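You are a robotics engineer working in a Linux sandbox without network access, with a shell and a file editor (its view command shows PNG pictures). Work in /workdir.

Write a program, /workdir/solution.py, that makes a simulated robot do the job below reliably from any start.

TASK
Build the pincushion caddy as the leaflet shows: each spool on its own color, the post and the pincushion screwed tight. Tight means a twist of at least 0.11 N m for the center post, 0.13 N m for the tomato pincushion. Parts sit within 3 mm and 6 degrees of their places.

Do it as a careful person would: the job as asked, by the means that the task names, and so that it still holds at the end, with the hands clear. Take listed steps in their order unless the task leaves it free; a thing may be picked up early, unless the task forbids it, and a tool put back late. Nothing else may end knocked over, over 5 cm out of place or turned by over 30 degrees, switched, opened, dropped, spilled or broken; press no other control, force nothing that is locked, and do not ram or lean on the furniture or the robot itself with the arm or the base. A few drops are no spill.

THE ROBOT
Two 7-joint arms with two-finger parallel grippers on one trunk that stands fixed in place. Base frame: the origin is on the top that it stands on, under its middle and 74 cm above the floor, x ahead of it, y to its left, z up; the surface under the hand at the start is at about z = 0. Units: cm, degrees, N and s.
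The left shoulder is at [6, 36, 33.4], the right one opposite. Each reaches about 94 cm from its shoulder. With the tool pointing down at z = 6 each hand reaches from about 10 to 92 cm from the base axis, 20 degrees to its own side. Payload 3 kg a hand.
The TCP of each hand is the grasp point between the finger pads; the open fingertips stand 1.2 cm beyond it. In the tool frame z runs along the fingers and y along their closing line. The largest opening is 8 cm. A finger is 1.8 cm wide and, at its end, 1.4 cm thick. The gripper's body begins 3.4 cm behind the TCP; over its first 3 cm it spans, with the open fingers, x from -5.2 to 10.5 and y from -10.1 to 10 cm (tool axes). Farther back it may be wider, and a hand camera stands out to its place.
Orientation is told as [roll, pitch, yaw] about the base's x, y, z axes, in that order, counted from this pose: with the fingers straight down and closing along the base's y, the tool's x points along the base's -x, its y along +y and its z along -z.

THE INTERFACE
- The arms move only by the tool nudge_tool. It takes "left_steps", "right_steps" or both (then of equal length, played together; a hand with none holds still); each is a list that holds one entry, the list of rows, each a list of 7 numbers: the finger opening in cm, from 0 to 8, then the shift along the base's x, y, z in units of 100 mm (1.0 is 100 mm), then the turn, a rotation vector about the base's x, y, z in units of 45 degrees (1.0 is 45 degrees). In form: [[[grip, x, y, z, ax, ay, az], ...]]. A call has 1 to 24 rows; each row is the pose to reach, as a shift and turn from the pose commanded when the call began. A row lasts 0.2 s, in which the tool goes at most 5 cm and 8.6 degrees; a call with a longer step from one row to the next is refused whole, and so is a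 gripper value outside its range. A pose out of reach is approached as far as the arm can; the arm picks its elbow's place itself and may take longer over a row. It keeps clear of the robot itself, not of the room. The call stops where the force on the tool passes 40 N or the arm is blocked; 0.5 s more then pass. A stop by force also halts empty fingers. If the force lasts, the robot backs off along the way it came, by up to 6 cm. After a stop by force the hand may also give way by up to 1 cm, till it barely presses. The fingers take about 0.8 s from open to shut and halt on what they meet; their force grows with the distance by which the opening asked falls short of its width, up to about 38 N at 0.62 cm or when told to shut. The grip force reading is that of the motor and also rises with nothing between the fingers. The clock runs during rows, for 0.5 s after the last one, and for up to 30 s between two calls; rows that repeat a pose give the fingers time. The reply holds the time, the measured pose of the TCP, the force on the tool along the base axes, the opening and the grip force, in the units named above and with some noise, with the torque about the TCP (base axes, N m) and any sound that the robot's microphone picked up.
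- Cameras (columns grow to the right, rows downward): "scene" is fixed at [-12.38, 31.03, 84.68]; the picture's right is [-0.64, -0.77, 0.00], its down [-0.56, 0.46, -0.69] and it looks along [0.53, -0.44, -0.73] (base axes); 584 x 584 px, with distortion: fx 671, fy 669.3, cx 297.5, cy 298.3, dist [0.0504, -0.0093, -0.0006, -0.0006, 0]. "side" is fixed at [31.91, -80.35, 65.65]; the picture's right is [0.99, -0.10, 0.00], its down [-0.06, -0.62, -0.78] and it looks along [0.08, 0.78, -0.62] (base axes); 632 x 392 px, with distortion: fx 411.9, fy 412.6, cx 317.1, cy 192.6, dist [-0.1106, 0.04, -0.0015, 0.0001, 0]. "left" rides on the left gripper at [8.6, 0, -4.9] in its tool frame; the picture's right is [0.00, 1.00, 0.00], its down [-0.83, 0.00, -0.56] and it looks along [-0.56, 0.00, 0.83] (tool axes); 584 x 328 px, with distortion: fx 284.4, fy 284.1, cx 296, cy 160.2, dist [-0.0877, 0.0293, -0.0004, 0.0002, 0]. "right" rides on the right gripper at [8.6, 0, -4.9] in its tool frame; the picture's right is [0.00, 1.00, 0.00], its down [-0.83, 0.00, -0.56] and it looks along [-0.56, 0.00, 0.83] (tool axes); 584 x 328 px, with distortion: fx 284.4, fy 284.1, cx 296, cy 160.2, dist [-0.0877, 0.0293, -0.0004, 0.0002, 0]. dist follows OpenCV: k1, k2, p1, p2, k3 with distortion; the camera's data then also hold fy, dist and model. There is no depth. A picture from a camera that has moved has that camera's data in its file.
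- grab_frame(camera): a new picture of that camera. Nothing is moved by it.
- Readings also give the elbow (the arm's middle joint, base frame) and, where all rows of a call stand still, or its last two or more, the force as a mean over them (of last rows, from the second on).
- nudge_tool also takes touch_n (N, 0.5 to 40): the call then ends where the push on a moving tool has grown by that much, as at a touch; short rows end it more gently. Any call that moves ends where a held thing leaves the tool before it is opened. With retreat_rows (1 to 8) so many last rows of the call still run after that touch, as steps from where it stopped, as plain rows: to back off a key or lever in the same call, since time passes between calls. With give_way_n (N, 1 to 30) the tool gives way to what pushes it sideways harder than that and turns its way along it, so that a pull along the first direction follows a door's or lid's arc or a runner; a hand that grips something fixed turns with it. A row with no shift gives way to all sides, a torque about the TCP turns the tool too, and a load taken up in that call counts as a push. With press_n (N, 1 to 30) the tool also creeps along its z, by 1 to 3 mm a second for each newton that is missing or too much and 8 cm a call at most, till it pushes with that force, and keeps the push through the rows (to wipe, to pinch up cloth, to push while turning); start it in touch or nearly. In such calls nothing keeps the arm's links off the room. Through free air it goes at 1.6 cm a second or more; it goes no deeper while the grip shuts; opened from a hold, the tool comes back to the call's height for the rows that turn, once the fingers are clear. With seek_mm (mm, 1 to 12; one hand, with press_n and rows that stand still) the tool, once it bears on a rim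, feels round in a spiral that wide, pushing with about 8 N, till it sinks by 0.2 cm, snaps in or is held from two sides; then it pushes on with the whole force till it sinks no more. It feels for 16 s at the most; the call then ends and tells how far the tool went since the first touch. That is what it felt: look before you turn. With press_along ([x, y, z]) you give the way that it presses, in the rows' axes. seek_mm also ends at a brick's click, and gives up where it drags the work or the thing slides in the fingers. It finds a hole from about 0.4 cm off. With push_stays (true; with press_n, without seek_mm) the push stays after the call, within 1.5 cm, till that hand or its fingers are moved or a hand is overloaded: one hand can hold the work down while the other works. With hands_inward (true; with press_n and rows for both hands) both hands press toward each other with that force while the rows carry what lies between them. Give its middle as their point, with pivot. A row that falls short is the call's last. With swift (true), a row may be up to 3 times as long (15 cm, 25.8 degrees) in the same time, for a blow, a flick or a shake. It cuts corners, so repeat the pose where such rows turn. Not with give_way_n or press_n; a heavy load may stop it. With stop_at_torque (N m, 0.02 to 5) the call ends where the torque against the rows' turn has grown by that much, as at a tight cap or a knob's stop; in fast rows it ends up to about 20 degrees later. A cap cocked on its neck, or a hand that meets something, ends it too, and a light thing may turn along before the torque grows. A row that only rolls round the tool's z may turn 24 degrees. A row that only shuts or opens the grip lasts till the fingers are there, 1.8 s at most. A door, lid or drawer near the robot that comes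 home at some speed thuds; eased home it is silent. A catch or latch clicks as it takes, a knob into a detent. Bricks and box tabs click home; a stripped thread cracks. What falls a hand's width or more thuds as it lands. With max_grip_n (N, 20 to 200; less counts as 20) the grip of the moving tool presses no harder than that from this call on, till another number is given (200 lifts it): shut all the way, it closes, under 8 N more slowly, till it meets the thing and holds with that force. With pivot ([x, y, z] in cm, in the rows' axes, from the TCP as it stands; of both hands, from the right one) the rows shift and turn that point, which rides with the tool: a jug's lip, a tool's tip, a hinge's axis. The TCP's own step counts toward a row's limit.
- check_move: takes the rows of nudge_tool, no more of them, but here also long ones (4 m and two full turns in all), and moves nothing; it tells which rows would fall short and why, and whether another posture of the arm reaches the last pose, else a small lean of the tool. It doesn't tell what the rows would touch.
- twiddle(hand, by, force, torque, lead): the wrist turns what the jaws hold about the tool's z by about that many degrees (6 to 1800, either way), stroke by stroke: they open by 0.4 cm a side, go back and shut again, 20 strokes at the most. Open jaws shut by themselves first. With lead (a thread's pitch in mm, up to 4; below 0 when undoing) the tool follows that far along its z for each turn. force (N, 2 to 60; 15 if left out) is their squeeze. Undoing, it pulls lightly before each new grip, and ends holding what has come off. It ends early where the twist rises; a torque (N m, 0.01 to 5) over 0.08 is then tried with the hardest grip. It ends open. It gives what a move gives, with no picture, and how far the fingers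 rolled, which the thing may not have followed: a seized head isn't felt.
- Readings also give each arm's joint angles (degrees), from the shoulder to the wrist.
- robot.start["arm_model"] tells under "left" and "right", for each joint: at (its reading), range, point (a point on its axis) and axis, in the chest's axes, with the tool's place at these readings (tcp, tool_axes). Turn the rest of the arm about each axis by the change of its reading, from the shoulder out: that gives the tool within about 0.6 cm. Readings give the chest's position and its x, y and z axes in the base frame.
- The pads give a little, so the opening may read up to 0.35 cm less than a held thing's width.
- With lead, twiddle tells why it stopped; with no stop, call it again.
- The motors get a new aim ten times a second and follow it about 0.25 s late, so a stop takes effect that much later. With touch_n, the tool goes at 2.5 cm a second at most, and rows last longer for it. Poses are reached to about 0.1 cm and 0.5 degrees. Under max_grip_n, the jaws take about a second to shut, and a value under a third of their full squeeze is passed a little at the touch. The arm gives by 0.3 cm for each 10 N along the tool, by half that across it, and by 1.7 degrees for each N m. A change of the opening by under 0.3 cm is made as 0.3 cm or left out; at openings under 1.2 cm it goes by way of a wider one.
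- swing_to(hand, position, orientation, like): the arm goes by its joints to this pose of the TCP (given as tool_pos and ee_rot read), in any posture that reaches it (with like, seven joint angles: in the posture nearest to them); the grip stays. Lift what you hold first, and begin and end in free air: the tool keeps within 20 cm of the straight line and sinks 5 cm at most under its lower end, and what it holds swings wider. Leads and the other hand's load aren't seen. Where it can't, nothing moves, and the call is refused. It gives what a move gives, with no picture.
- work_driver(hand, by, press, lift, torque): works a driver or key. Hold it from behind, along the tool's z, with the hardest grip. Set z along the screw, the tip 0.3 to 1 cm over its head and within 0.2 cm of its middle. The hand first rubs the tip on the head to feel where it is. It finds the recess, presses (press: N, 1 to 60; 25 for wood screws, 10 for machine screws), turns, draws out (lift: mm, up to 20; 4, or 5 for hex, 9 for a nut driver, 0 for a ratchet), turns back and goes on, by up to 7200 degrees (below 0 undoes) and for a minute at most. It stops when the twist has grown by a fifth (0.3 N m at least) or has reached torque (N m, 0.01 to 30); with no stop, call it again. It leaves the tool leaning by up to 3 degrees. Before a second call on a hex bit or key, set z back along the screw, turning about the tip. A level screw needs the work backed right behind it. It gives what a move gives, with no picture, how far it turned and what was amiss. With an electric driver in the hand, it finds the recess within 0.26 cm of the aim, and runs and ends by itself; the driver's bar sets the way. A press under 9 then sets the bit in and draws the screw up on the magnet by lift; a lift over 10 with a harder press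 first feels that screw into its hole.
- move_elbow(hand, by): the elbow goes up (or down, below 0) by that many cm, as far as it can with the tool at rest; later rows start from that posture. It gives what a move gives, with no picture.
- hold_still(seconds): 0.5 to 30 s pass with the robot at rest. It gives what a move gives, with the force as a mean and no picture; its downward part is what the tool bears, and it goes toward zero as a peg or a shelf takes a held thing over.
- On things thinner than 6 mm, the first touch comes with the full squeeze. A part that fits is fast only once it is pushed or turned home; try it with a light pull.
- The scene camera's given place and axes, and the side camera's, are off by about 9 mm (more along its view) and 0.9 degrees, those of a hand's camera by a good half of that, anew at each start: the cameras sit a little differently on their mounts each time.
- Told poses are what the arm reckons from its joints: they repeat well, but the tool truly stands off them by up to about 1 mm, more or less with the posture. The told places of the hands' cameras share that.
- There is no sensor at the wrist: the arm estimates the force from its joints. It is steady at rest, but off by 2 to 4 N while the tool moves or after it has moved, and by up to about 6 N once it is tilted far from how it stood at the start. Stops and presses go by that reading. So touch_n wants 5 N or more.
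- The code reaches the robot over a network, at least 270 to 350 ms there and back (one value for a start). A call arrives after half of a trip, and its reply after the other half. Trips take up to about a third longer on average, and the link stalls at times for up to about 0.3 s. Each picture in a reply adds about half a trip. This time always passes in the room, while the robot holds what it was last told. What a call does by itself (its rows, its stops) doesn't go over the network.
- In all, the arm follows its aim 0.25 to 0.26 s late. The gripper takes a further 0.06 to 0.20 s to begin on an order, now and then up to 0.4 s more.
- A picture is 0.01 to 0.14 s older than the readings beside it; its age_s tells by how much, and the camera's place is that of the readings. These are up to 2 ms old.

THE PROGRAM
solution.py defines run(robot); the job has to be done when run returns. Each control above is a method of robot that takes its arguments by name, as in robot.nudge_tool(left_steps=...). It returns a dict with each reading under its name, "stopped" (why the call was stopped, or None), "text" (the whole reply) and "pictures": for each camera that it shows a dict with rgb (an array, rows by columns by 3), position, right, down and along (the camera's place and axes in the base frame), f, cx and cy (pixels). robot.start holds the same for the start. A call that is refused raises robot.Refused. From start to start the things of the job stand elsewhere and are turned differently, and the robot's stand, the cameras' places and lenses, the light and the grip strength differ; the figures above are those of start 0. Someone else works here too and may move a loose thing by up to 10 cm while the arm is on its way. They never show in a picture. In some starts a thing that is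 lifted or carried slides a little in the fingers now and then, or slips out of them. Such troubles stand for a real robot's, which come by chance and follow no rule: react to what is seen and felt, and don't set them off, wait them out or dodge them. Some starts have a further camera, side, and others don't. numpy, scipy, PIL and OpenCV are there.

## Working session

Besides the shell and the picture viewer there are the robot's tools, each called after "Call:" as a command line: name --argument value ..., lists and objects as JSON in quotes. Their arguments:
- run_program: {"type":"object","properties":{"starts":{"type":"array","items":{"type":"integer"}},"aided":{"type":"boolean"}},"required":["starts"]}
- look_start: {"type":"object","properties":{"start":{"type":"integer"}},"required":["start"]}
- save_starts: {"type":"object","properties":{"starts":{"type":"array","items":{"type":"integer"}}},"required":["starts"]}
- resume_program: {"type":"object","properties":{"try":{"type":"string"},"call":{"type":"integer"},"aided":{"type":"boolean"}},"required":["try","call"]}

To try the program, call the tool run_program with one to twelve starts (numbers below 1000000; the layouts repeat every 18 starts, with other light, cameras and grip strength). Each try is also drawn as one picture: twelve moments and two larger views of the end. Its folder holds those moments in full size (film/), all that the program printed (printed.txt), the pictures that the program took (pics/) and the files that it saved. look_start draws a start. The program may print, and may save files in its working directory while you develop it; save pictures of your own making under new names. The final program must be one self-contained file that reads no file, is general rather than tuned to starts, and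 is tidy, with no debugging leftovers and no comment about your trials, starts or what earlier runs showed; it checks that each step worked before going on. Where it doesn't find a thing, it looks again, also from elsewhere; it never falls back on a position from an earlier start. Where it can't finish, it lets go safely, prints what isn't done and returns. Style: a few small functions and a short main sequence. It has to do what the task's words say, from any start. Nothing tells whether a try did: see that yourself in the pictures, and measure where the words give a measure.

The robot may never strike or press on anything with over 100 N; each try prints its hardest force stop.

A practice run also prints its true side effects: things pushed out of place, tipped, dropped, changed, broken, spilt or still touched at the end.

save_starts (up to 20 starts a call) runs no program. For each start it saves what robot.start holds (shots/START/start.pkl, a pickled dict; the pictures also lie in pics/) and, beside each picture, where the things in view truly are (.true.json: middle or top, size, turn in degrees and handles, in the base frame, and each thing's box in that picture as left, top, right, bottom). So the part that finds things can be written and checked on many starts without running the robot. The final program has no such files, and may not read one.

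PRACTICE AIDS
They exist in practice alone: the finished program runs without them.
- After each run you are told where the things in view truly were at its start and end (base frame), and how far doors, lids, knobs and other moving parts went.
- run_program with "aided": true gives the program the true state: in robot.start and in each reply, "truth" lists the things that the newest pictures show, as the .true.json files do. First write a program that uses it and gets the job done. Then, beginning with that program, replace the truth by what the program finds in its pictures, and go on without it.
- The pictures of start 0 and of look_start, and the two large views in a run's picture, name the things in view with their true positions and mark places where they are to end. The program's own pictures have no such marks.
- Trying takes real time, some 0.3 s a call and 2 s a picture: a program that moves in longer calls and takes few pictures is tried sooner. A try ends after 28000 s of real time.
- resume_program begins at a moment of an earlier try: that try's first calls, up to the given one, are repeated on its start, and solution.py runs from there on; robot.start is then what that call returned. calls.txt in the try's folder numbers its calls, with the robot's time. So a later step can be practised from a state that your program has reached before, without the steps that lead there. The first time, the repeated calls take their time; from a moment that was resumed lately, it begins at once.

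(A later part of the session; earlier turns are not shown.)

```bash
cd /workdir; head -60 runs/019_start3/printed.txt | cut -c1-420; sed -n 60,130p runs/019_start3/calls.txt | tr '\n' ';'
```

```text
left mount [-0.4   0.05 -0.26] fit 0.99 base [22.02  1.01  1.7 ] leaflet [50.6   4.35 13.3 ] 5
  [1 61s] find pincushion [ 10.88 -22.56   3.11] tilt 0.0 free 2.8 share 0.86 fit 0.91   
  [2 61s] find petal plate [ 27.02 -18.04   2.39] tilt 0.0 free 0.7 share 0.96 fit 0.91   
  [3 61s] find blue spool [21.81 20.33  3.24] tilt 0.0 free 2.7 share 0.72 fit 0.73   
  [4 61s] find pink spool [34.25 17.94  3.21] tilt 0.0 free 1.3 share 0.83 fit 0.86   
  [5 61s] find yellow spool [33.43 12.03  3.22] tilt 0.0 free 1.3 share 0.80 fit 0.89   
  [6 61s] find purple spool [16.31 29.51  3.33] tilt 0.0 free 3.2 share 0.81 fit 0.76   
  [7 61s] find center post [ 17.71 -16.31   4.08] tilt 0.0 free 0.5 share 0.75 fit 0.93   
right mount [-0.13 -0.05  0.71] fit 0.99 base [21.97  1.    1.7 ] leaflet [64.42 -9.97 13.3 ] 5
  [8 147s] find pincushion [ 10.85 -22.55   3.15] tilt 0.0 free 3.1 share 0.86 fit 0.88   
  [9 147s] find petal plate [ 27.   -18.04   2.4 ] tilt 0.0 free 0.9 share 0.97 fit 0.92   
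  [10 147s] find blue spool [21.76 20.32  3.2 ] tilt 0.0 free 3.2 share 0.71 fit 0.73   
  [11 147s] find pink spool [34.19 17.93  3.19] tilt 0.0 free 0.7 share 0.84 fit 0.79   
  [12 147s] find yellow spool [33.38 12.07  3.14] tilt 0.0 free 1.0 share 0.73 fit 0.89   
  [13 147s] find purple spool [16.25 29.56  3.15] tilt 0.0 free 2.5 share 0.79 fit 0.74   
  [14 147s] find center post [ 17.67 -16.32   4.05] tilt 0.0 free 0.5 share 0.61 fit 0.83   
carry center post set_on left grip 0 cost 1.6 to [21.97  1.    4.9 ] tilt 0.0
  [15 187s] find center post [ 17.68 -16.33   4.04] tilt 0.0 free 0.4 share 0.77 fit 0.86 err [-0.03 -0.02  0.16] true tilt 0  moved [-0.01  0.01  0.01]
  [16 193s] find center post [ 17.68 -16.26   4.22] tilt 0.0 free 0.5 share 0.91 fit 0.82 err [ 0.03 -0.02 -0.02] true tilt 0  moved [ 0.07 -0.01 -0.18]
     width 2.12 19.6
  [17 202s] held center post [ 17.57 -16.25  14.69] tilt 0.4 free 1.5 share 0.86 fit 0.78 err [ 0.05 -0.03  0.01] true tilt 1  moved [ 0.06  0.03 -0.  ]
  [18 207s] held center post [21.99  1.04 14.69] tilt 0.2 free 1.4 share 0.77 fit 0.79 err [ 0.04 -0.01  0.01] true tilt 1  moved [-0.02 -0.    0.02]
     base [22.    1.02  1.7 ] yaw -0.1 fit 0.99
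  [19 214s] held center post [22.    1.06  6.71] tilt 0.4 free 1.2 share 0.88 fit 0.77 err [ 0.06 -0.   -0.01] true tilt 1  moved [ 0.01  0.   -0.01]
     base [21.98  1.04  1.73] yaw -0.1 fit 0.91
     lower to 0.35: left 0.17 dF [-0.2 -0.3  0.6] stopped in row 12 (left hand): the force
  [20 228s] find center post [22.01  0.98  5.32] tilt 0.0 free 0.3 share 0.84 fit 0.95 err [-0.02  0.01  0.08] true tilt 0  moved [-0.07 -0.    0.13]
     base [22.01  1.02  1.7 ] yaw -0.0 fit 0.99
  [21 235s] find center post [22.    0.97  5.32] tilt 0.0 free 0.3 share 0.77 fit 0.95 err [-0.03  0.01  0.08] true tilt 0  moved [-0.05  0.01  0.06]
     base [22.02  1.01  1.69] yaw -0.0 fit 0.99
  [22 242s] find center post [22.    1.04  5.44] tilt 0.0 free 0.4 share 0.78 fit 0.91 err [ 0.03 -0.02 -0.04] true tilt 0  moved [ 0.02 -0.03 -0.05]
     base [22.    1.01  1.71] yaw -0.0 fit 0.95
90:0.00 90:-0.03 90:0.00 90:-0.02 90:0.05 90:0.00 90:-0.01 90:-0.06 90:-0.01 90:-0.03 90:0.02 90:0.04 90:-0.01 90:0.07 90:0.00 90:-0.03 90:-0.02 90:0.03 90:-0.02 90:-0.08 90:-0.09 90:-0.06 90:0.04 90:-0.10 90:0.03 90:0.01 90:0.02 90:-0.02 90:-0.08 90:-0.13 90:-0.12 90:-0.08 90:-0.09 90:-0.11 90:-0.06 90:-0.11 90:-0.10 90:-0.11 Setback: the center post doesn't get tight.
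     base [22.02  0.97  1.72] yaw -0.3 fit 0.98
  [23 561s] find pincushion [ 10.9  -22.52   3.22] tilt 0.0 free 3.2 share 0.83 fit 0.93   
  [24 561s] find petal plate [ 27.02 -18.03   2.4 ] tilt 0.0 free 0.6 share 0.96 fit 0.90   
  [25 561s] find blue spool [21.8  20.31  3.25] tilt 0.0 free 2.8 share 0.77 fit 0.76   
  [26 561s] find pink spool [34.3  17.99  3.11] tilt 0.0 free 2.0 share 0.85 fit 0.82   
  [27 561s] find yellow spool [33.38 12.01  3.26] tilt 0.0 free 0.8 share 0.79 fit 0.81   
  [28 561s] find purple spool [16.3  29.49  3.39] tilt 0.0 free 4.0 share 0.78 fit 0.80   
  [29 561s] find center post [22.02  0.97  4.89] tilt 0.0 free 0.3 share 0.55 fit 0.96   
     base [22.02  0.97  1.72] yaw -0.3 fit 0.98
  [30 579s] find center post [22.03  0.96  4.86] tilt 0.0 free 0.3 share 0.88 fit 0.91 err [-0.05 -0.02  0.04] true tilt 0  moved [-0.02 -0.    0.03]
     base [22.01  0.97  1.71] yaw -0.3 fit 0.98
  [31 585s] find center post [21.95  0.97  4.97] tilt 0.0 free 0.4 share 0.83 fit 0.92 err [ 0.03 -0.05 -0.07] true tilt 0  moved [ 0.05 -0.02 -0.06]
     base [21.99  0.96  1.73] yaw -0.3 fit 0.94
90:-0.11 90:-0.21 90:-0.08 90:-0.10 90:-0.06 90:-0.10 90:-0.11 90:-0.12 90:-0.11 90:-0.08 90:-0.11 90:-0.08 90:-0.15 90:-0.01 90:-0.11 90:-0.19 90:-0.12 90:-0.10 90:-0.09 90:-0.09 90:-0.09 90:-0.10 90:-0.04 90:-0.18 90:-0.08 90:-0.18 90:-0.16 90:-0.11 90:-0.11 90:-0.08 90:-0.16 90:-0.09 90:-0.14 90:-0.16 90:-0.12 90:-0.09 90:-0.10 90:-0.09 Setback: the center post doesn't get tight.
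     base [21.95  0.89  1.7 ] yaw -0.6 fit 0.99
  [32 847s] find pincushion [ 10.87 -22.53   3.15] tilt 0.0 free 4.9 share 0.85 fit 0.97   
  [33 847s] find petal plate [ 27.   -18.01   2.38] tilt 0.0 free 0.6 share 0.97 fit 0.85   
  [34 847s] find blue spool [21.8  20.31  3.26] tilt 0.0 free 2.5 share 0.79 fit 0.77   
  [35 847s] find pink spool [34.24 17.96  3.21] tilt 0.0 free 1.9 share 0.87 fit 0.83   
  [36 847s] find yellow spool [33.37 12.01  3.27] tilt 0.0 free 1.3 share 0.79 fit 0.84   
  [37 847s] find purple spool [16.3  29.49  3.45] tilt 0.0 free 5.4 share 0.76 fit 0.76   
  [38 847s] find center post [21.95  0.88  4.87] tilt 0.0 free 0.3 share 0.54 fit 0.96   
     base [21.95  0.89  1.7 ] yaw -0.6 fit 0.99
  [39 869s] find center post [22.    0.86  4.82] tilt 0.0 free 0.5 share 0.79 fit 0.87 err [-0.04 -0.02  0.08] true tilt 0  moved [-0.05  0.03  0.06]
     base [21.98  0.89  1.7 ] yaw -0.6 fit 0.99
  [40 876s] find center post [21.93  0.95  4.96] tilt 0.0 free 0.4 share 0.83 fit 0.90 err [ 0.07 -0.05 -0.06] true tilt 0  moved [ 0.07 -0.03 -0.07]
     base [21.95  0.92  1.73] yaw -0.5 fit 0.92
60 128.1 s nudge_tool;61 129.4 s hold_still;62 129.8 s grab_frame;63 134.1 s nudge_tool;64 135.4 s hold_still;65 135.8 s grab_frame;66 140.2 s nudge_tool;67 141.5 s hold_still;68 141.8 s grab_frame;69 146.1 s nudge_tool;70 147.4 s hold_still;71 147.8 s grab_frame;72 171.9 s nudge_tool;73 174.1 s swing_to;74 176.4 s swing_to;75 178.6 s swing_to;76 180.7 s swing_to;77 182.6 s swing_to;78 185.3 s swing_to;79 186.7 s hold_still;80 187.0 s grab_frame;81 191.4 s nudge_tool;82 192.8 s hold_still;83 193.2 s grab_frame;84 197.0 s nudge_tool;85 199.1 s nudge_tool;86 201.2 s nudge_tool;87 202.5 s hold_still;88 202.9 s grab_frame;89 205.8 s swing_to;90 207.1 s hold_still;91 207.4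 s grab_frame;92 212.3 s nudge_tool;93 213.7 s hold_still;94 214.1 s grab_frame;95 216.2 s nudge_tool;96 219.6 s nudge_tool;97 221.0 s nudge_tool;98 223.3 s nudge_tool;99 226.7 s nudge_tool;100 228.1 s hold_still;101 228.4 s grab_frame;102 232.2 s nudge_tool;103 234.0 s swing_to;104 235.3 s hold_still;105 235.7 s grab_frame;106 241.0 s nudge_tool;107 242.3 s hold_still;108 242.6 s grab_frame;109 246.8 s nudge_tool;110 248.2 s nudge_tool;111 253.3 s nudge_tool;112 254.8 s nudge_tool;113 256.6 s nudge_tool;114 258.1 s nudge_tool;115 262.4 s nudge_tool;116 264.1 s nudge_tool;117 265.9 s nudge_tool;118 267.5 s nudge_tool;119 269.3 s nudge_tool;120 270.7 s nudge_tool;121 272.5 s nudge_tool;122 273.9 s nudge_tool;123 278.2 s nudge_tool;124 279.6 s nudge_tool;125 281.5 s nudge_tool;126 282.9 s nudge_tool;127 287.9 s nudge_tool;128 290.2 s nudge_tool;129 292.1 s nudge_tool;130 293.6 s nudge_tool;
```

```bash
cd /workdir; ls; ls dev; cat build.sh; wc -l dev/[1-9]0_*.py; cat dev/10_geometry.py dev/20_arm.py
```

```text
__pycache__
build.sh
dev
pics
runs
shots
solution.py
start0
view
10_geometry.py
20_arm.py
30_shapes.py
40_vision.py
50_bench.py
60_work.py
90_debug.py
cal.pkl
cal13.pkl
camlib.py
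collect.py
cols.pkl
exp2.py
exp3.py
exp4.py
exp5.py
exp_common.py
explib.py
explore1.py
model8.py
mont.py
t_board.py
t_cal1.py
t_col1.py
t_col2.py
t_col3.py
t_ev.py
t_find1.py
t_fing.py
t_geo.py
t_geo2.py
t_geo3.py
t_geo4.py
t_geo5.py
t_geo6.py
t_geolib.py
t_lib.py
t_off.py
t_reach.py
t_show.py
t_spheres.py
t_truth.py
#!/bin/sh
cd /workdir; cat dev/[1-6]0_*.py ${1:+dev/90_debug.py} > solution.py; python3 -m py_compile solution.py; wc -l solution.py
   71 dev/10_geometry.py
  213 dev/20_arm.py
  189 dev/30_shapes.py
  189 dev/40_vision.py
  186 dev/50_bench.py
  290 dev/60_work.py
   81 dev/90_debug.py
 1219 total
import contextlib
import itertools

import cv2
import numpy as np
from numpy.linalg import inv, norm
from scipy.optimize import linear_sum_assignment
from scipy.sparse.csgraph import dijkstra
from scipy.spatial.distance import cdist
from scipy.spatial.transform import Rotation

RANDOM = np.random.default_rng(0)


class Setback(Exception):
    """A step did not work out; it may be tried again after a fresh look."""


class NoWay(Setback):
    """A move can't be made from here; nothing was touched."""


# ---------------------------------------------------------------- frames (4 x 4, cm and degrees)

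def frame(place=(0, 0, 0), yaw=0.0, pitch=0.0, roll=0.0):
    T = np.eye(4)
    T[:3, :3] = Rotation.from_euler("xyz", [roll, pitch, yaw], degrees=True).as_matrix()
    T[:3, 3] = place
    return T


def along_z(length):
    return frame((0, 0, length))


def screw_step(v):
    """The frames of shifts v[..., :3] and rotation vectors v[..., 3:6] (radians)."""
    T = np.tile(np.eye(4), v.shape[:-1] + (1, 1))
    T[..., :3, 3], T[..., :3, :3] = v[..., :3], Rotation.from_rotvec(v[..., 3:6]).as_matrix()
    return T


def apply(T, points):
    return np.asarray(points, float) @ np.swapaxes(T[..., :3, :3], -1, -2) + T[..., None, :3, 3]


def tilt_of(T):
    return np.degrees(np.arccos(np.clip(T[2, 2], -1, 1)))


def raised(T, height):
    return along_z(height) @ T


def aligned(T, axis):
    """The frame, turned about its origin so that its z runs along the axis."""
    turned = T.copy()
    turned[:3, :3] = Rotation.align_vectors([axis], [T[:3, 2]])[0].as_matrix() @ T[:3, :3]
    return turned


def distance(points, T, half):
    """Signed distance to a box (three half sizes) or a cylinder (radius, half height) about T."""
    local = (points - T[:3, 3]) @ T[:3, :3]
    if len(half) == 2:
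        local = np.stack([np.hypot(local[..., 0], local[..., 1]), local[..., 2]], -1)
    over = np.abs(local) - half
    return norm(np.maximum(over, 0), axis=-1) + np.minimum(over.max(-1), 0)


UP, DOWN = np.array([0, 0, 1.0]), frame(pitch=180)


# ---------------------------------------------------------------- the arms

# Spheres (x, y, z, radius) that fill the hand, in the tool frame.
HAND = np.array(
    [(0, y, -6.2, 2.6) for y in np.linspace(-7.6, 7.6, 7)]
    + [(x, y, -4.7, 1.2) for x in (-0.8, 0.8) for y in (-9, 9)]
    + [(0, y, -9, 3.2) for y in (-6, -2, 2, 6)]
    + [(-4.4, y, z, 1.2) for y in (-1, 1) for z in (-5.4, -7.8)]
    + [(9.35, 0, -6.7, 2.2), (5, 0, -8.4, 1.3), (0, -6, -13.5, 3.5), (0, 6, -13.5, 3.5)]
    + [(0, 0, z, 5.0) for z in (-14, -19, -24)])
# One finger, with y counted from its pad.
FINGER = np.array([(x, 0.75, z, 0.6) for x in (-0.35, 0.35) for z in (0.55, -0.5)] + [(0, 1.7, -2.5, 1.0)])
# The mast between the arms, its foot, and the feet of the arms.
STAND = [(frame((0, 0, 4)), (5.5, 4)), (frame((-1.5, 0, 9)), (10, 3.5, 1.5)),
         (frame((-6, 0, 50), pitch=-9), (3, 42))] + [
    solid for y in (-36, 36) for solid in ((frame((6, y, 4)), (8, 4)), (frame((6, y, 20)), (7, 20)),
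                                           (frame((-2, y, 4)), (8, 10, 4)))]
READY = np.radians([0, -30, 0, 130, 0, 80, 0])
PARKED = np.radians([-60, -35, 0, 140, 0, 75, -45])
JOINT_MARGIN = np.radians([10, 10, 10, 4, 10, 10, 10])
WRIST_CURL = np.radians(140)


def hand_spheres(tool, opening, load=None):
    """Spheres of the hand at the tool frames, with a held thing (a sphere in the tool frame)."""
    finger = FINGER + (0, opening / 2, 0, 0)
    local = np.vstack([HAND, finger, finger * (1, -1, 1, 1)] + ([] if load is None else [load]))
    middles = apply(tool, local[:, :3])
    return np.concatenate([middles, np.broadcast_to(local[:, 3:], middles.shape[:-1] + (1,))], -1)


def clearance(spheres, solids):
    """The least gap between each set of spheres and the solids or the table."""
    middles = spheres[..., :3]
    gap = middles[..., 2]
    for T, half in solids:
        gap = np.minimum(gap, distance(middles, T, half))
    return (gap - spheres[..., 3]).min(-1)


class Arm:
    """One arm: its readings, its kinematics and its moves."""

    def __init__(self, robot, side, readings):
        self.robot, self.side, self.readings = robot, side, readings
        self.other, self.load, self.grip = None, None, 8.0
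        picture = robot.start["pictures"][side]
        camera = frame(picture["position"])
        camera[:3, :3] = np.transpose([picture["right"], picture["down"], picture["along"]])
        self.mount, self.white = inv(self.tool) @ camera, None
        model = robot.start["arm_model"][side]
        chest = frame(robot.start["chest position"])
        chest[:3, :3] = np.transpose(robot.start["chest axes"])
        self.zero = np.radians(model["at"])
        self.low = np.radians(model["range"])[:, 0] + JOINT_MARGIN
        self.high = np.radians(model["range"])[:, 1] - JOINT_MARGIN
        self.high[5] = min(self.high[5], WRIST_CURL)
        self.points = apply(chest, model["point"])
        self.axes = model["axis"] @ chest[:3, :3].T
        self.axes /= norm(self.axes, axis=1, keepdims=True)
        self.twists = np.zeros((7, 4, 4))
        self.twists[:, :3, :3] = np.cross(np.eye(3), self.axes[:, None])
        self.twists[:, :3, 3] = np.cross(self.points, self.axes)
        self.zero_tool = frame(model["tcp"])
        self.zero_tool[:3, :3] = np.transpose(model["tool_axes"])
        self.zero_tool = chest @ self.zero_tool

    def read(self, name):
        return np.array(self.readings[f"{self.side}_{name}"])

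    @property
    def tool(self):
        return frame(self.read("tool_pos"), *self.read("ee_rot")[::-1]) @ DOWN

    @property
    def joints(self):
        return np.radians(self.read("joint angles"))

    def chain(self, q):
        """Tool frames, joint points and joint axes for rows of joint angles."""
        angle = (q - self.zero)[:, :, None, None]
        T = np.eye(4) + np.sin(angle) * self.twists + (1 - np.cos(angle)) * (self.twists @ self.twists)
        for j in range(1, 7):
            T[:, j] = T[:, j - 1] @ T[:, j]
        points = apply(T, self.points[:, None])[:, :, 0]
        return T[:, 6] @ self.zero_tool, points, (T[..., :3, :3] @ self.axes[..., None])[..., 0]

    def solve(self, tools, q, rounds):
        """Joint angles near q for the tool frames, and which of them get there."""
        for _ in range(rounds):
            at, points, axes = self.chain(q)
            turn = Rotation.from_matrix(tools[:, :3, :3] @ at[:, :3, :3].swapaxes(1, 2)).as_rotvec()
            miss = np.hstack([(tools[:, :3, 3] - at[:, :3, 3]) / 30, turn])
            J = np.concatenate([np.cross(axes, at[:, None, :3, 3] - points) / 30, axes], 2)
            J[(q <= self.low) | (q >= self.high)] *= 0.3
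            step = (J @ np.linalg.solve(J.swapaxes(1, 2) @ J + 1e-3 * np.eye(6), miss[..., None]))[..., 0]
            q = np.clip(q + step / np.maximum(1, 2 * np.abs(step).max(1, keepdims=True)), self.low, self.high)
        return q, norm(miss, axis=1) < 3e-3

    def links(self, q):
        """Tool frames and the spheres that fill the arm; the first four are at the shoulder."""
        tool, P, A = self.chain(q)
        shoulder, bend, elbow, wrist = P[:, 1], P[:, 2], P[:, 3], P[:, 4]
        forearm = A[:, 4] * np.sign(((wrist - elbow) * A[:, 4]).sum(1, keepdims=True))
        bar = A[:, 5] * (-1 if self.side == "left" else 1)
        spheres = [(shoulder + k * A[:, 1], 7.5) for k in (-6, 6)]
        spheres += [(shoulder + k * (bend - shoulder), 7.5) for k in (0.25, 0.5, 0.75)]
        spheres += [(elbow + k * A[:, 3], 7.5) for k in (-5.5, 5.5)]
        spheres += [(wrist - k * forearm, 7) for k in (22, 30)]
        spheres += [(wrist - k * forearm + 7.5 * bar, 5) for k in (7, 14)]
        spheres += [(wrist + k * bar, 6) for k in (-0.5, 7)]
        return tool, np.stack([np.column_stack([c, np.full(len(q), r)]) for c, r in spheres], 1)

    def room(self, q, solids, opening, load, other_q):
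        """The gap between the arm, in each posture, and the solids, the stand and the other arm."""
        tool, links = self.links(q)
        own = np.concatenate([links[:, 4:], hand_spheres(tool, opening, load)], 1)
        tool, links = self.other.links(other_q[None])
        other = np.vstack([links[0], hand_spheres(tool[0], self.other.grip)])
        between = cdist(own[..., :3].reshape(-1, 3), other[:, :3]) - other[:, 3]
        between = (between.min(1).reshape(len(q), -1) - own[..., 3]).min(1)
        return np.minimum(clearance(own, solids + STAND), between - 2)

    def postures(self, paths, solids, opening, seeds=8):
        """For each path of tool frames, the best posture at its beginning and that posture's cost."""
        paths = np.repeat(paths, seeds, 0)
        to = paths[:, -1, :3, 3] - 20 * paths[:, -1, :3, 2] - self.points[0]
        q = READY + RANDOM.normal(size=(len(paths), 7)) * np.radians([0, 10, 35, 10, 35, 20, 70])
        q[:, 0] = np.arctan2(to[:, 1], to[:, 0]) * self.axes[0, 2] - q[:, 2]
        q[::seeds] = self.joints
        cost = np.zeros(len(paths))
        for k in range(paths.shape[1]):
            live = np.flatnonzero(np.isfinite(cost))
            if not len(live):
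                break
            q[live], reached = self.solve(paths[live, -1 - k], q[live], 8 if k else 25)
            spare = np.minimum(q[live] - self.low, self.high - q[live])
            gap = self.room(q[live], solids, opening, None, PARKED)
            strain = np.exp(-spare / 0.15).sum(1) + np.exp(-np.maximum(gap, 0))
            strain += 0.1 * (q[live][:, [0, 2, 4]] ** 2).sum(1)
            cost[live] = np.where(reached & (gap > 0), np.maximum(cost[live], strain), np.inf)
        cost += 0.1 * norm(q - self.joints, axis=1)
        best = cost.reshape(-1, seeds).argmin(1) + np.arange(0, len(cost), seeds)
        return q[best], cost[best]

    def route(self, goal, solids):
        """Postures that lead to the goal by straight joint moves through free air."""
        def room(q):
            return self.room(q, solids, self.read("gripper_width"), self.load, self.other.joints)

        ends = np.array([self.joints, goal])
        need = np.minimum(room(ends) - 0.3, 2.5)
        mixed = RANDOM.dirichlet([0.6, 0.6, 0.5], 150) @ np.vstack([ends, READY])
        mixed = np.clip(mixed + RANDOM.normal(size=mixed.shape) * 0.25, self.low, self.high)
        nodes = np.vstack([ends, mixed[room(mixed) > 4]])
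        length = cdist(nodes, nodes) + 0.3
        for _ in range(300):
            before = dijkstra(length, indices=1, return_predecessors=True)[1]
            if before[0] < 0:
                break
            way = [0]
            while way[-1] != 1:
                way.append(before[way[-1]])
            for a, b in zip(way, way[1:]):
                q = np.linspace(nodes[a], nodes[b], int(length[a, b] * 25))
                least = np.minimum(need + 5 * cdist(q, ends), 2.5).min(1)
                if (room(q) < least).any():
                    length[a, b] = length[b, a] = np.inf
                    break
            else:
                return nodes[way]
        raise NoWay(f"no free way for the {self.side} arm")

    def call(self, control, **arguments):
        try:
            reply = getattr(self.robot, control)(**arguments)
        except self.robot.Refused as refusal:
            raise NoWay(f"{control} was refused: {refusal}")
        self.readings.update(reply)
        return reply

    def swing(self, goal, solids):
        """Goes to a posture in short joint moves."""
        way = self.route(goal, solids)
        for a, b in zip(way, way[1:]):
            for q in np.linspace(a, b, int(np.abs(b - a).max() / 1.0) + 2)[1:]:
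                tool = self.chain(q[None])[0][0]
                angles = Rotation.from_matrix((tool @ DOWN)[:3, :3]).as_euler("xyz", degrees=True)
                reply = self.call("swing_to", hand=self.side, position=tool[:3, 3].tolist(),
                                  orientation=angles.tolist(), like=np.degrees(q).tolist())
                if reply["stopped"]:
                    raise Setback(f"the {self.side} arm was stopped: {reply['stopped']}")

    def nudge(self, rows, **options):
        """Plays rows of a shift (cm) and a rotation vector (degrees) with the present grip."""
        steps = [[self.grip, *(np.divide(row, [10] * 3 + [45] * 3).tolist())] for row in rows]
        return self.call("nudge_tool", **{f"{self.side}_steps": [steps]}, **options)

    def go(self, goal, step=2.0, **options):
        """Moves the tool in a straight line; gives the distance that is left."""
        here = self.tool
        turn = Rotation.from_matrix(goal[:3, :3] @ here[:3, :3].T).as_rotvec(degrees=True)
        move = np.r_[goal[:3, 3] - here[:3, 3], turn]
        count = min(24, int(max(norm(move[:3]) / step, norm(turn) / 6)) + 1)
        self.nudge(np.linspace(0 * move, move, count + 1)[1:], **options)
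        return norm(goal[:3, 3] - self.tool[:3, 3])

    def fingers(self, opening, **options):
        self.grip = float(opening)
        self.nudge(np.zeros((2, 6)), **options)
        return float(self.read("gripper_width"))
```

```bash
cd /workdir; cat dev/30_shapes.py dev/40_vision.py
```

```text
# ---------------------------------------------------------------- the things

THREADS = ("purple", "yellow", "pink", "blue")
# A paint is a streak in log(red / green) and log(blue / green), counted from the cream of the base:
# its middle, its half length and its width; then its log(brightness).
PAINTS = {
    "purple": ((0.35, 0.78), (0.06, 0.14), 0.05, -0.7), "yellow": ((0.12, -0.95), (0, 0.2), 0.035, -0.55),
    "pink": ((0.39, 0.28), (0.05, 0.05), 0.04, -0.35), "blue": ((-0.42, 0.73), (0.13, -0.1), 0.05, -0.85),
    "red": ((1.3, -0.05), (0.35, 0.12), 0.08, -1.1), "leaf": ((-0.6, -0.43), (0.15, 0), 0.05, -0.65),
    "teal": ((-0.43, 0.09), (0.05, 0), 0.04, -0.4), "mat": ((-0.55, -0.1), (0.06, 0.01), 0.04, -0.7),
    "wood": ((0.21, -0.24), (0.035, -0.05), 0.025, -0.35), "brown": ((0.23, -0.09), (0.05, -0.06), 0.025, -1.1),
    "brass": ((0.19, -0.7), (0.04, -0.2), 0.04, -0.6), "dark": ((0.34, -0.4), (0.05, -0.07), 0.06, -1.2),
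    "cream": ((0, 0), (0.015, -0.02), 0.018, 0), "paper": ((-0.02, 0.07), (0.015, -0.02), 0.02, 0),
    "felt": ((-0.08, 0.155), (0.015, -0.02), 0.02, -0.4), "table": ((0.07, -0.04), (0.02, -0.03), 0.02, -0.3)}
PAINT = {name: i for i, name in enumerate([*PAINTS, "disc"])}


class Shape:
    """Skin rows hold a point, its normal, an area and a paint; crease rows a point, its tangent
    and the normals on either side; solids are what hides other things and what the hand avoids."""

    def __init__(self, skin=(), creases=(), solids=()):
        self.skin, self.creases = np.reshape(skin, (-1, 8)), np.reshape(creases, (-1, 12))
        self.solids = list(solids)

    def __add__(self, other):
        return Shape(np.vstack([self.skin, other.skin]), np.vstack([self.creases, other.creases]),
                     self.solids + other.solids)

    def moved(self, T):
        skin, creases = self.skin.copy(), self.creases.reshape(-1, 4, 3) @ T[:3, :3].T
        skin[:, :3], skin[:, 3:6] = apply(T, skin[:, :3]), skin[:, 3:6] @ T[:3, :3].T
        creases[:, 0] += T[:3, 3]
        return Shape(skin, creases, [(T @ at, half) for at, half in self.solids])


def cylinder(radius, bottom, top):
    return along_z((bottom + top) / 2), (radius, (top - bottom) / 2)


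def lathe(profile, solids=()):
    """A turned shape; the profile (radius, z, paint up to the next point) runs up the outside."""
    def around(*vectors, count):
        turns = Rotation.from_euler("z", np.arange(count)[:, None] * 2 * np.pi / count)
        return np.hstack([turns.apply(v) for v in vectors])

    corners = np.array([(r, 0, z) for r, z, _ in profile])
    sides = np.diff(corners, axis=0)
    normals = np.cross((0, 1, 0), sides) / norm(sides, axis=1, keepdims=True)
    skin, creases = [], []
    for k, (side, normal) in enumerate(zip(sides, normals)):
        rings = int(norm(side) / 0.3) + 1
        for point in corners[k] + np.outer(np.arange(rings) + 0.5, side) / rings:
            rest = (point[0] * norm(side) / rings * np.pi / 36, PAINT[profile[k][2]])
            skin.append(np.hstack([around(point, normal, count=72), np.tile(rest, (72, 1))]))
        if k:
            other = normals[k - 1] if profile[k][2] == profile[k - 1][2] else -normal
            creases.append(around(corners[k], (0, 1, 0), other, normal, count=int(18 + 20 * corners[k, 0])))
    return Shape(np.vstack(skin), np.vstack(creases) if creases else (), solids)


def slab(outline, thickness, paint, solids=()):
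    """A flat thing with its top at z = 0; the outline runs counterclockwise."""
    points = np.column_stack([outline, np.zeros(len(outline))])
    along = np.roll(points, -1, 0) - np.roll(points, 1, 0)
    along /= norm(along, axis=1, keepdims=True)
    up = np.tile((0, 0, 1.0), (len(points), 1))
    out = np.cross(along, up)
    creases = np.vstack([np.hstack([points, along, up, out]), np.hstack([points - thickness * up, along, -up, out])])
    step = np.ptp(outline, axis=0).max() / 40
    grid = itertools.product(*[np.arange(low + step / 2, high, step) for low, high in zip(outline.min(0), outline.max(0))])
    skin = [(x, y, 0, 0, 0, 1, step ** 2, PAINT[paint]) for x, y in grid
            if cv2.pointPolygonTest(np.float32(outline), (x, y), False) > 0]
    return Shape(skin, creases, solids)


def rectangle(x, y):
    corners = np.array([(x, y), (-x, y), (-x, -y), (x, -y), (x, y)])
    return np.vstack([np.linspace(a, b, 30, endpoint=False) for a, b in zip(corners, corners[1:])])


def hole(radius, paint):
    return lathe([(radius + 0.01, 0, paint), (radius, 0, paint), (radius, -0.1, None)])


PINS = [frame(yaw=yaw) @ frame((4, 0, 0)) for yaw in (45, 135, 225, 315)]


def base_shape():
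    """The base on its mat; its frame lies in the middle of its top."""
    edge = [(5.65 + 0.55 * np.cos(a), 0.55 * (np.sin(a) - 1), "cream") for a in np.linspace(0, np.pi / 2, 4)]
    shape = lathe([(0, -1.4, "cream"), (6.2, -1.4, "cream"), *edge, (0.38, 0, "brass"), (0.38, 1, "brass"),
                   (0.28, 1.1, "brass"), (0, 1.1, None)], [cylinder(6.1, -1.4, -0.05), cylinder(0.38, 0, 1.05)])
    shape += lathe([(8.2, -1.4, "mat"), (6.4, -1.4, None)], [cylinder(15, -1.7, -1.4)])
    disc = lathe([(1.74, 0, "cream"), (1.73, 0, "disc"), (0.19, 0, None)])
    pin = lathe([(0.19, 0.2, "brass"), (0.19, 5.3, None)], [cylinder(0.2, 0, 5.6)])
    for T in PINS:
        shape.skin = shape.skin[norm(shape.skin[:, :3] - T[:3, 3], axis=1) > 1.73]
        shape += (disc + pin).moved(T)
    return shape


def spool_shape(thread):
    end = [(0.25, 2.05), (1.42, 2.15), (1.49, 2.08), (1.49, 1.9)]
    return lathe([(0, -2.05, "dark"), *[(r, -z, "wood") for r, z in end], (1.46, -1.8, thread), (1.46, 1.8, "wood"),
                  *[(r, z, "wood") for r, z in end[:0:-1]], (0.25, 2.05, "dark"), (0, 2.05, None)],
                 [cylinder(1.45, -2.08, 2.08)])


def post_shape():
    return lathe([(0, -3.2, "dark"), (0.45, -3.2, "brown"), (1, -3.2, "brown"), (1.09, -3.11, "brown"),
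                  (1.09, 1.36, "brown"), (1, 1.45, "brown"), (0.39, 1.45, "brass"), (0.39, 3.1, "brass"),
                  (0.29, 3.2, "brass"), (0, 3.2, None)], [cylinder(1.09, -3.2, 1.45), cylinder(0.39, 1.45, 3.2)])


def tomato_shape():
    shape = lathe([(2.73 * np.cos(a), 2.1 * np.sin(a), "red") for a in np.linspace(-np.pi / 2, np.pi / 2, 21)],
                  [cylinder(2.6, -0.6, 0.6), cylinder(1.9, -1.45, 1.45), cylinder(0.8, -2, 2)])
    shape.skin[shape.skin[:, 2] > 2, 7] = PAINT["leaf"]
    return shape


def plate_shape():
    t = np.linspace(-2.1, 2.1, 40)
    petal = np.column_stack([2.817 + 2.558 * np.cos(t), 1.575 * np.sin(t) * (1 + 0.129 * np.cos(t) * (1 - np.cos(t))), 0 * t])
    outline = np.vstack([apply(T @ frame((-4, 0, 0)), petal) for T in PINS])[:, :2]
    shape = slab(outline, 0.5, "teal") + hole(0.48, "teal")
    for T in PINS:
        shape += (hole(0.3, "teal") + Shape(solids=[(frame((-1, 0, -0.25)), (2.3, 1.35, 0.25))])).moved(T)
    return shape.moved(along_z(0.25))


def board_shape():
    """The felt of a board, with room left for the pegs and the rails."""
    pegs = [(frame((-6, y, 0.6)), (0.45, 0.6)) for y in (-3.5, 5.5)]
    rails = [(frame((x, 0.5, 0.6)), (0.3, 3.2, 0.6)) for x in (3, 7)]
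    return slab(rectangle(12.15, 9.15), 0, "felt", [(along_z(-0.5), (12.5, 9.5, 0.5))] + pegs + rails)


def leaflet_shape():
    """The leaning sheet, with the room behind it; its frame stands upright in the sheet's middle."""
    sheet = slab(rectangle(16.2, 21), 0, "paper", [(along_z(-15), (16.5, 21.5, 15))])
    return sheet.moved(frame(pitch=-55)) + Shape(solids=[(frame((30, 0, 0)), (20, 200, 200))])


BASE, BOARD, LEAFLET = base_shape(), board_shape(), leaflet_shape()
DISC = lathe([(1.9, 0, "disc"), (0, 0, None)])


def grip(width, height, lean=0, short=0, roll=0):
    """How wide a part is for the fingers, and the tool's frame in the part's frame."""
    return width, frame((0, 0, height), pitch=lean) @ along_z(short) @ frame(yaw=roll) @ DOWN


def round_grips(width, length, standing, leaning):
    """From above, then slanted to stand the thing up, then across and along it as it lies."""
    return [grip(width, standing), *[grip(width, leaning, lean, 0.65) for lean in (-45, -55, 60)],
            grip(width, 0, -90, 0.5), grip(length, 0, -90, 0.5, 90)]


class Part:
    """A loose part; its frame lies in its middle, with z along its axis.

    Over its seat on the base it meets its pin or stud at the height entry, and sinks freely to
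    the height rest; from there it is screwed down until it takes the twist."""

    def __init__(self, name, shape, paint, grips, seat, entry, rest=0.0, twist=0.0, step=5, doubt=10):
        self.name, self.shape, self.paint, self.grips = name, shape, paint, grips
        self.seat, self.entry, self.rest, self.twist, self.doubt = along_z(seat), entry, rest, twist, doubt
        self.symmetries = np.array([frame(yaw=yaw, roll=roll) for roll in ((0,) if twist else (0, 180))
                                    for yaw in range(0, 360, step)])
        self.T, self.done = None, False

    def like(self, T, other):
        """Of the frames that look the same as T, the one turned most like the other."""
        same = T @ self.symmetries
        return same[(same[:, :3, :3] * other[:3, :3]).sum((1, 2)).argmax()]


def caddy_parts():
    """The parts in the order of the leaflet."""
    tomato_grips = [grip(5.3, 0.3), *[grip(5.3, 0, lean, 0.3) for lean in (-25, 25, -50, 55, -120)]]
    return [Part("center post", post_shape(), "brown", round_grips(2.1, 6.4, 1.3, 0.3), 3.2, 1.1, 0.5, 0.16),
            *[Part(f"{thread} spool", spool_shape(thread), thread, round_grips(2.96, 4.3, 1.45, 1.1), 2.15, 5.6)
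              for thread in THREADS],
            Part("petal plate", plate_shape(), "teal", [grip(6, 0.45), grip(6, 1.1)], 4.9, 1.75, step=90, doubt=3),
            Part("pincushion", tomato_shape(), "red", tomato_grips, 7.25, 1.25, 0.75, 0.22, doubt=20)]


# ---------------------------------------------------------------- pictures

# The outline of a finger as (x, y from its pad, z) in the tool frame.
FINGER_HULL = np.array([(x * side, y, z) for side in (-1, 1) for x, y, z in (
    (0.85, 0, 1.05), (0.85, 1.35, 1.05), (0.9, 0, -3.4), (0.9, 2.6, -3.4))])


class View:
    """A picture of a hand's camera, with the tool's frame and the camera's mount on it."""

    def __init__(self, picture, tool, mount, opening):
        self.tool, self.mount, self.opening = tool, mount, opening
        self.focal = np.array([picture["f"], picture.get("fy", picture["f"])])
        self.middle = np.array([picture["cx"], picture["cy"]])
        self.dist = np.array(picture.get("dist", np.zeros(5)), float)
        self.rgb = picture["rgb"]
        self.tones = cv2.cvtColor(self.rgb.astype(np.float32) / 255, cv2.COLOR_RGB2Lab) * np.float32([0.7, 1, 1])
        self.usable = np.zeros(self.rgb.shape[:2], np.float32)
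        self.usable[2:-2, 2:-2] = 1
        for side in (-1, 1):
            self.cover(self.usable, apply(tool, (FINGER_HULL + (0, opening / 2, 0)) * (1, side, 1)), 3)
        levels = np.log(cv2.GaussianBlur(self.rgb.astype(np.float32), (0, 0), 0.7) + 12)
        self.colours = levels @ np.float32([[1, 0, 1 / 3], [-1, -1, 1 / 3], [0, 1, 1 / 3]])

    def judge(self, white):
        """Works out for each paint and pixel how much speaks for it, from -1 to 1."""
        likely = []
        for middle, streak, width, brightness in PAINTS.values():
            spread = np.outer((*streak, 0), (*streak, 0)) + np.diag([width, width, 0.3]) ** 2
            off = (self.colours - np.float32(white + (*middle, brightness))) @ np.float32(np.linalg.cholesky(inv(spread)))
            likely.append((1 + (off * off).sum(2) / 8) ** -5.5 / np.float32(np.sqrt(np.linalg.det(spread))))
        share = np.array(likely + [sum(likely[:len(THREADS)])]) / (sum(likely) + 3)
        share[PAINT["wood"]] += share[PAINT["dark"]]
        evidence = np.clip(4 * share - 1, -1, 1)
        for large in (PAINT["paper"], PAINT["felt"]):
            evidence[large] = share[large] - share[PAINT["table"]]
        self.evidence = evidence * self.usable

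    @property
    def camera(self):
        return self.tool @ self.mount

    def project(self, points, shift=np.eye(4)):
        camera = self.camera @ shift
        local = (points - camera[:3, 3]) @ camera[:3, :3]
        xy = np.clip(local[..., :2] / np.maximum(local[..., 2:], 1e-3), -2, 2)
        k1, k2, p1, p2, k3 = self.dist
        r2 = (xy ** 2).sum(-1, keepdims=True)
        xy = xy * (1 + r2 * (k1 + r2 * (k2 + r2 * k3)) + 2 * xy @ [[p2], [p1]]) + r2 * (p2, p1)
        return xy * self.focal + self.middle

    def cover(self, mask, points, margin):
        """Clears the mask over the hull of the points."""
        hull = cv2.convexHull(np.int32(self.project(points).round()))
        cv2.fillConvexPoly(mask, hull, 0)
        cv2.polylines(mask, [hull], True, 0, 2 * margin)

    def ground(self, pixels, heights):
        """The points at these heights that show at the pixels."""
        xy = cv2.undistortPoints(((pixels - self.middle) / self.focal)[:, None], np.eye(3), self.dist)[:, 0]
        rays = np.column_stack([xy, np.ones(len(xy))]) @ self.camera[:3, :3].T
        return self.camera[:3, 3] + rays * ((heights - self.camera[2, 3]) / np.minimum(rays[:, 2], -0.01))[:, None]

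    def sample(self, image, pixels):
        grid = np.float32(pixels).reshape(len(pixels), -1, 2)
        return cv2.remap(image, grid, None, cv2.INTER_LINEAR).reshape(pixels.shape[:-1] + image.shape[2:])

    def hidden(self, points, solids):
        """Which points lie behind a solid."""
        ray = self.camera[:3, 3] - points
        steps = np.geomspace(0.3, 14, 28)[:, None, None] * ray / norm(ray, axis=1, keepdims=True)
        hidden = np.zeros(len(points), bool)
        for T, half in solids:
            hidden |= distance(points + steps, T, half).min(0) < -0.04
        return hidden

    def outline(self, shape, T, others=()):
        """The points of the shape that show as edges, where they show, and the edges' normals."""
        eye = (inv(T) @ self.camera)[:3, 3]
        skin, creases = shape.skin, shape.creases
        sight = (eye - skin[:, :3]) / norm(eye - skin[:, :3], axis=1, keepdims=True)
        limb = (np.abs((sight * skin[:, 3:6]).sum(1)) < 0.044 * norm(sight[:, :2], axis=1)) & (np.abs(skin[:, 5]) < 0.99)
        facing = (creases[:, 6:].reshape(-1, 2, 3) * (eye - creases[:, None, :3])).sum(2).prod(1) < 0
        points = np.vstack([skin[limb, :3], creases[facing, :3]])
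        tangents = np.vstack([np.cross(sight[limb], skin[limb, 3:6]), creases[facing, 3:6]])
        pixels = self.project(apply(T, points))
        normals = (self.project(apply(T, points + 0.01 * tangents)) - pixels) @ [[0, 1], [-1, 0]]
        solids = [(T @ at, half) for at, half in shape.solids] + list(others)
        keep = (self.sample(self.usable, pixels) > 0.99) & ~self.hidden(apply(T, points), solids)
        return points[keep], pixels[keep], normals[keep] / (norm(normals[keep], axis=1, keepdims=True) + 1e-9)

    def edges(self, shape, T, reach, others=()):
        """Edge points of the shape, the pixels of the nearby edges, their normals and weights."""
        points, pixels, normals = self.outline(shape, T, others)
        if not len(points):
            return points, pixels, normals, np.zeros(0)
        steps = np.arange(-reach - 1, reach + 1.1, 0.5)
        lines = pixels[:, None] + steps[:, None] * normals[:, None]
        beside = normals[:, None] @ [[0, 1], [-1, 0]]
        tones = sum(self.sample(self.tones, lines + k * beside) for k in (-1, 0, 1)) / 3
        slope = norm(tones[:, 2:] - tones[:, :-2], axis=2)
        before, at, after = slope[:, :-2], slope[:, 1:-1], slope[:, 2:]
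        peaks = at * (at >= before) * (at > after) * np.exp(-0.7 * (steps[2:-2] / reach) ** 2)
        best = np.arange(len(points)), peaks.argmax(1)
        offset = steps[2:-2][best[1]] + 0.25 * (after - before)[best] / ((2 * at - before - after)[best] + 1e-6)
        weights = np.clip(peaks[best] / 5 - 0.2, 0, 1)
        return points, pixels + np.where(weights > 0, offset, 0)[:, None] * normals, normals, weights


def adjust(misses, weights, v, looseness, scale):
    """Robust Gauss-Newton steps on misses(v); each v is also held to zero within its looseness."""
    for _ in range(4):
        miss = misses(v)
        J = np.transpose([(misses(v + step) - miss) / 1e-4 for step in 1e-4 * np.eye(len(v))])
        trust = weights / (1 + (miss / scale) ** 2) ** 2
        prior = 1 / np.square(looseness)
        v = v - np.linalg.solve((J.T * trust) @ J + np.diag(prior), (J.T * trust) @ miss + prior * v)
    return v


def refine(shape, T, views, looseness, others=(), mount_looseness=(), reaches=(4, 3, 2, 1.5)):
    """Lays the shape's edges on those of the pictures; with mount_looseness the camera's mount is
    fitted too. Gives the frame and the share of the edges that were met."""
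    looseness, mount = np.r_[looseness, mount_looseness], views[0].mount
    v = np.zeros(len(looseness))
    for reach in reaches:
        found = [view.edges(shape, T @ screw_step(v), reach, others) for view in views]
        weights = np.concatenate([f[3] for f in found])

        def misses(v):
            shift = inv(views[0].mount) @ mount @ screw_step(v[6:]) if len(v) > 6 else np.eye(4)
            return np.concatenate([((view.project(apply(T @ screw_step(v), points), shift) - pixels) * normals).sum(1)
                                   for view, (points, pixels, normals, _) in zip(views, found)])

        v = adjust(misses, weights, v, looseness, reach / 2)
        for view in views if len(v) > 6 else ():
            view.mount = mount @ screw_step(v[6:])
    return T @ screw_step(v), (weights * (np.abs(misses(v)) < 0.8)).sum() / max(len(weights), 30)


def unexplained(view, things):
    """The view's evidence without what these things (shape and frame) hide or account for."""
    masks = np.ones((2,) + view.usable.shape, np.float32)
    for shape, T in things:
        view.cover(masks[int(shape is DISC)], apply(T, np.vstack([shape.skin[::7, :3], shape.creases[:, :3]])), 1)
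    evidence = view.evidence * masks[0]
    evidence[:len(THREADS)] *= masks[1]
    return evidence


def support(shape, poses, views, evidence):
    """For each pose, the pixels that speak for the shape less those against it, and all that it covers."""
    area = np.cumsum(shape.skin[:, 6])
    skin = shape.skin[np.searchsorted(area, (np.arange(200) + np.arange(200) * 0.618 % 1) / 200 * area[-1])]
    points, normals = apply(poses, skin[:, :3]), skin[:, 3:6] @ poses[:, :3, :3].swapaxes(1, 2)
    score, covered = np.zeros((2, len(poses)))
    for view, votes in zip(views, evidence):
        ray = view.camera[:3, 3] - points
        size = np.maximum((ray * normals).sum(2), 0) / norm(ray, axis=2) ** 3 * area[-1] / 200 * view.focal.prod()
        x, y = np.moveaxis(np.clip(view.project(points) + 0.5, 0, np.subtract(view.usable.shape[::-1], 1)).astype(int), 2, 0)
        score += (size * votes[skin[:, 7].astype(int), y, x]).sum(1)
        covered += (size * view.usable[y, x]).sum(1)
    return score, covered


def search(shape, poses, views, evidence, spread):
    """Breeds the poses that the colours support best; gives the winner and its share of support."""
    for k in range(9):
        score, covered = support(shape, poses, views, evidence)
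        best = score.argsort()[::-1][:30 - 3 * k]
        winner = poses[best[0]], score[best[0]] / max(covered[best[0]], 60)
        parents = poses[np.resize(best, 250)]
        poses = np.vstack([poses[best], parents @ screw_step(RANDOM.normal(size=(250, 6)) * spread * 0.7 ** k)])
    return winner


def guesses(paint, views, evidence):
    """Random poses at the pixels that show the paint."""
    places = [np.zeros((1, 3))]
    for view, votes in zip(views, evidence):
        pixels = np.argwhere(cv2.blur(votes[PAINT[paint]], (5, 5)) > 0.3)[:, ::-1]
        if len(pixels):
            places.append(view.ground(RANDOM.choice(pixels, 600), RANDOM.uniform(0.5, 5, 600)))
    places = np.vstack(places)
    places = RANDOM.choice(places[norm(places[:, :2] - (28, 0), axis=1) < 60], 1500)
    angles = np.column_stack([RANDOM.uniform(-180, 180, 1500), RANDOM.choice([0, 0, 0, 45, 90, 90, 90, 135], 1500)])
    return screw_step(np.column_stack([places, Rotation.from_euler("ZY", angles, degrees=True).as_rotvec()]))
```

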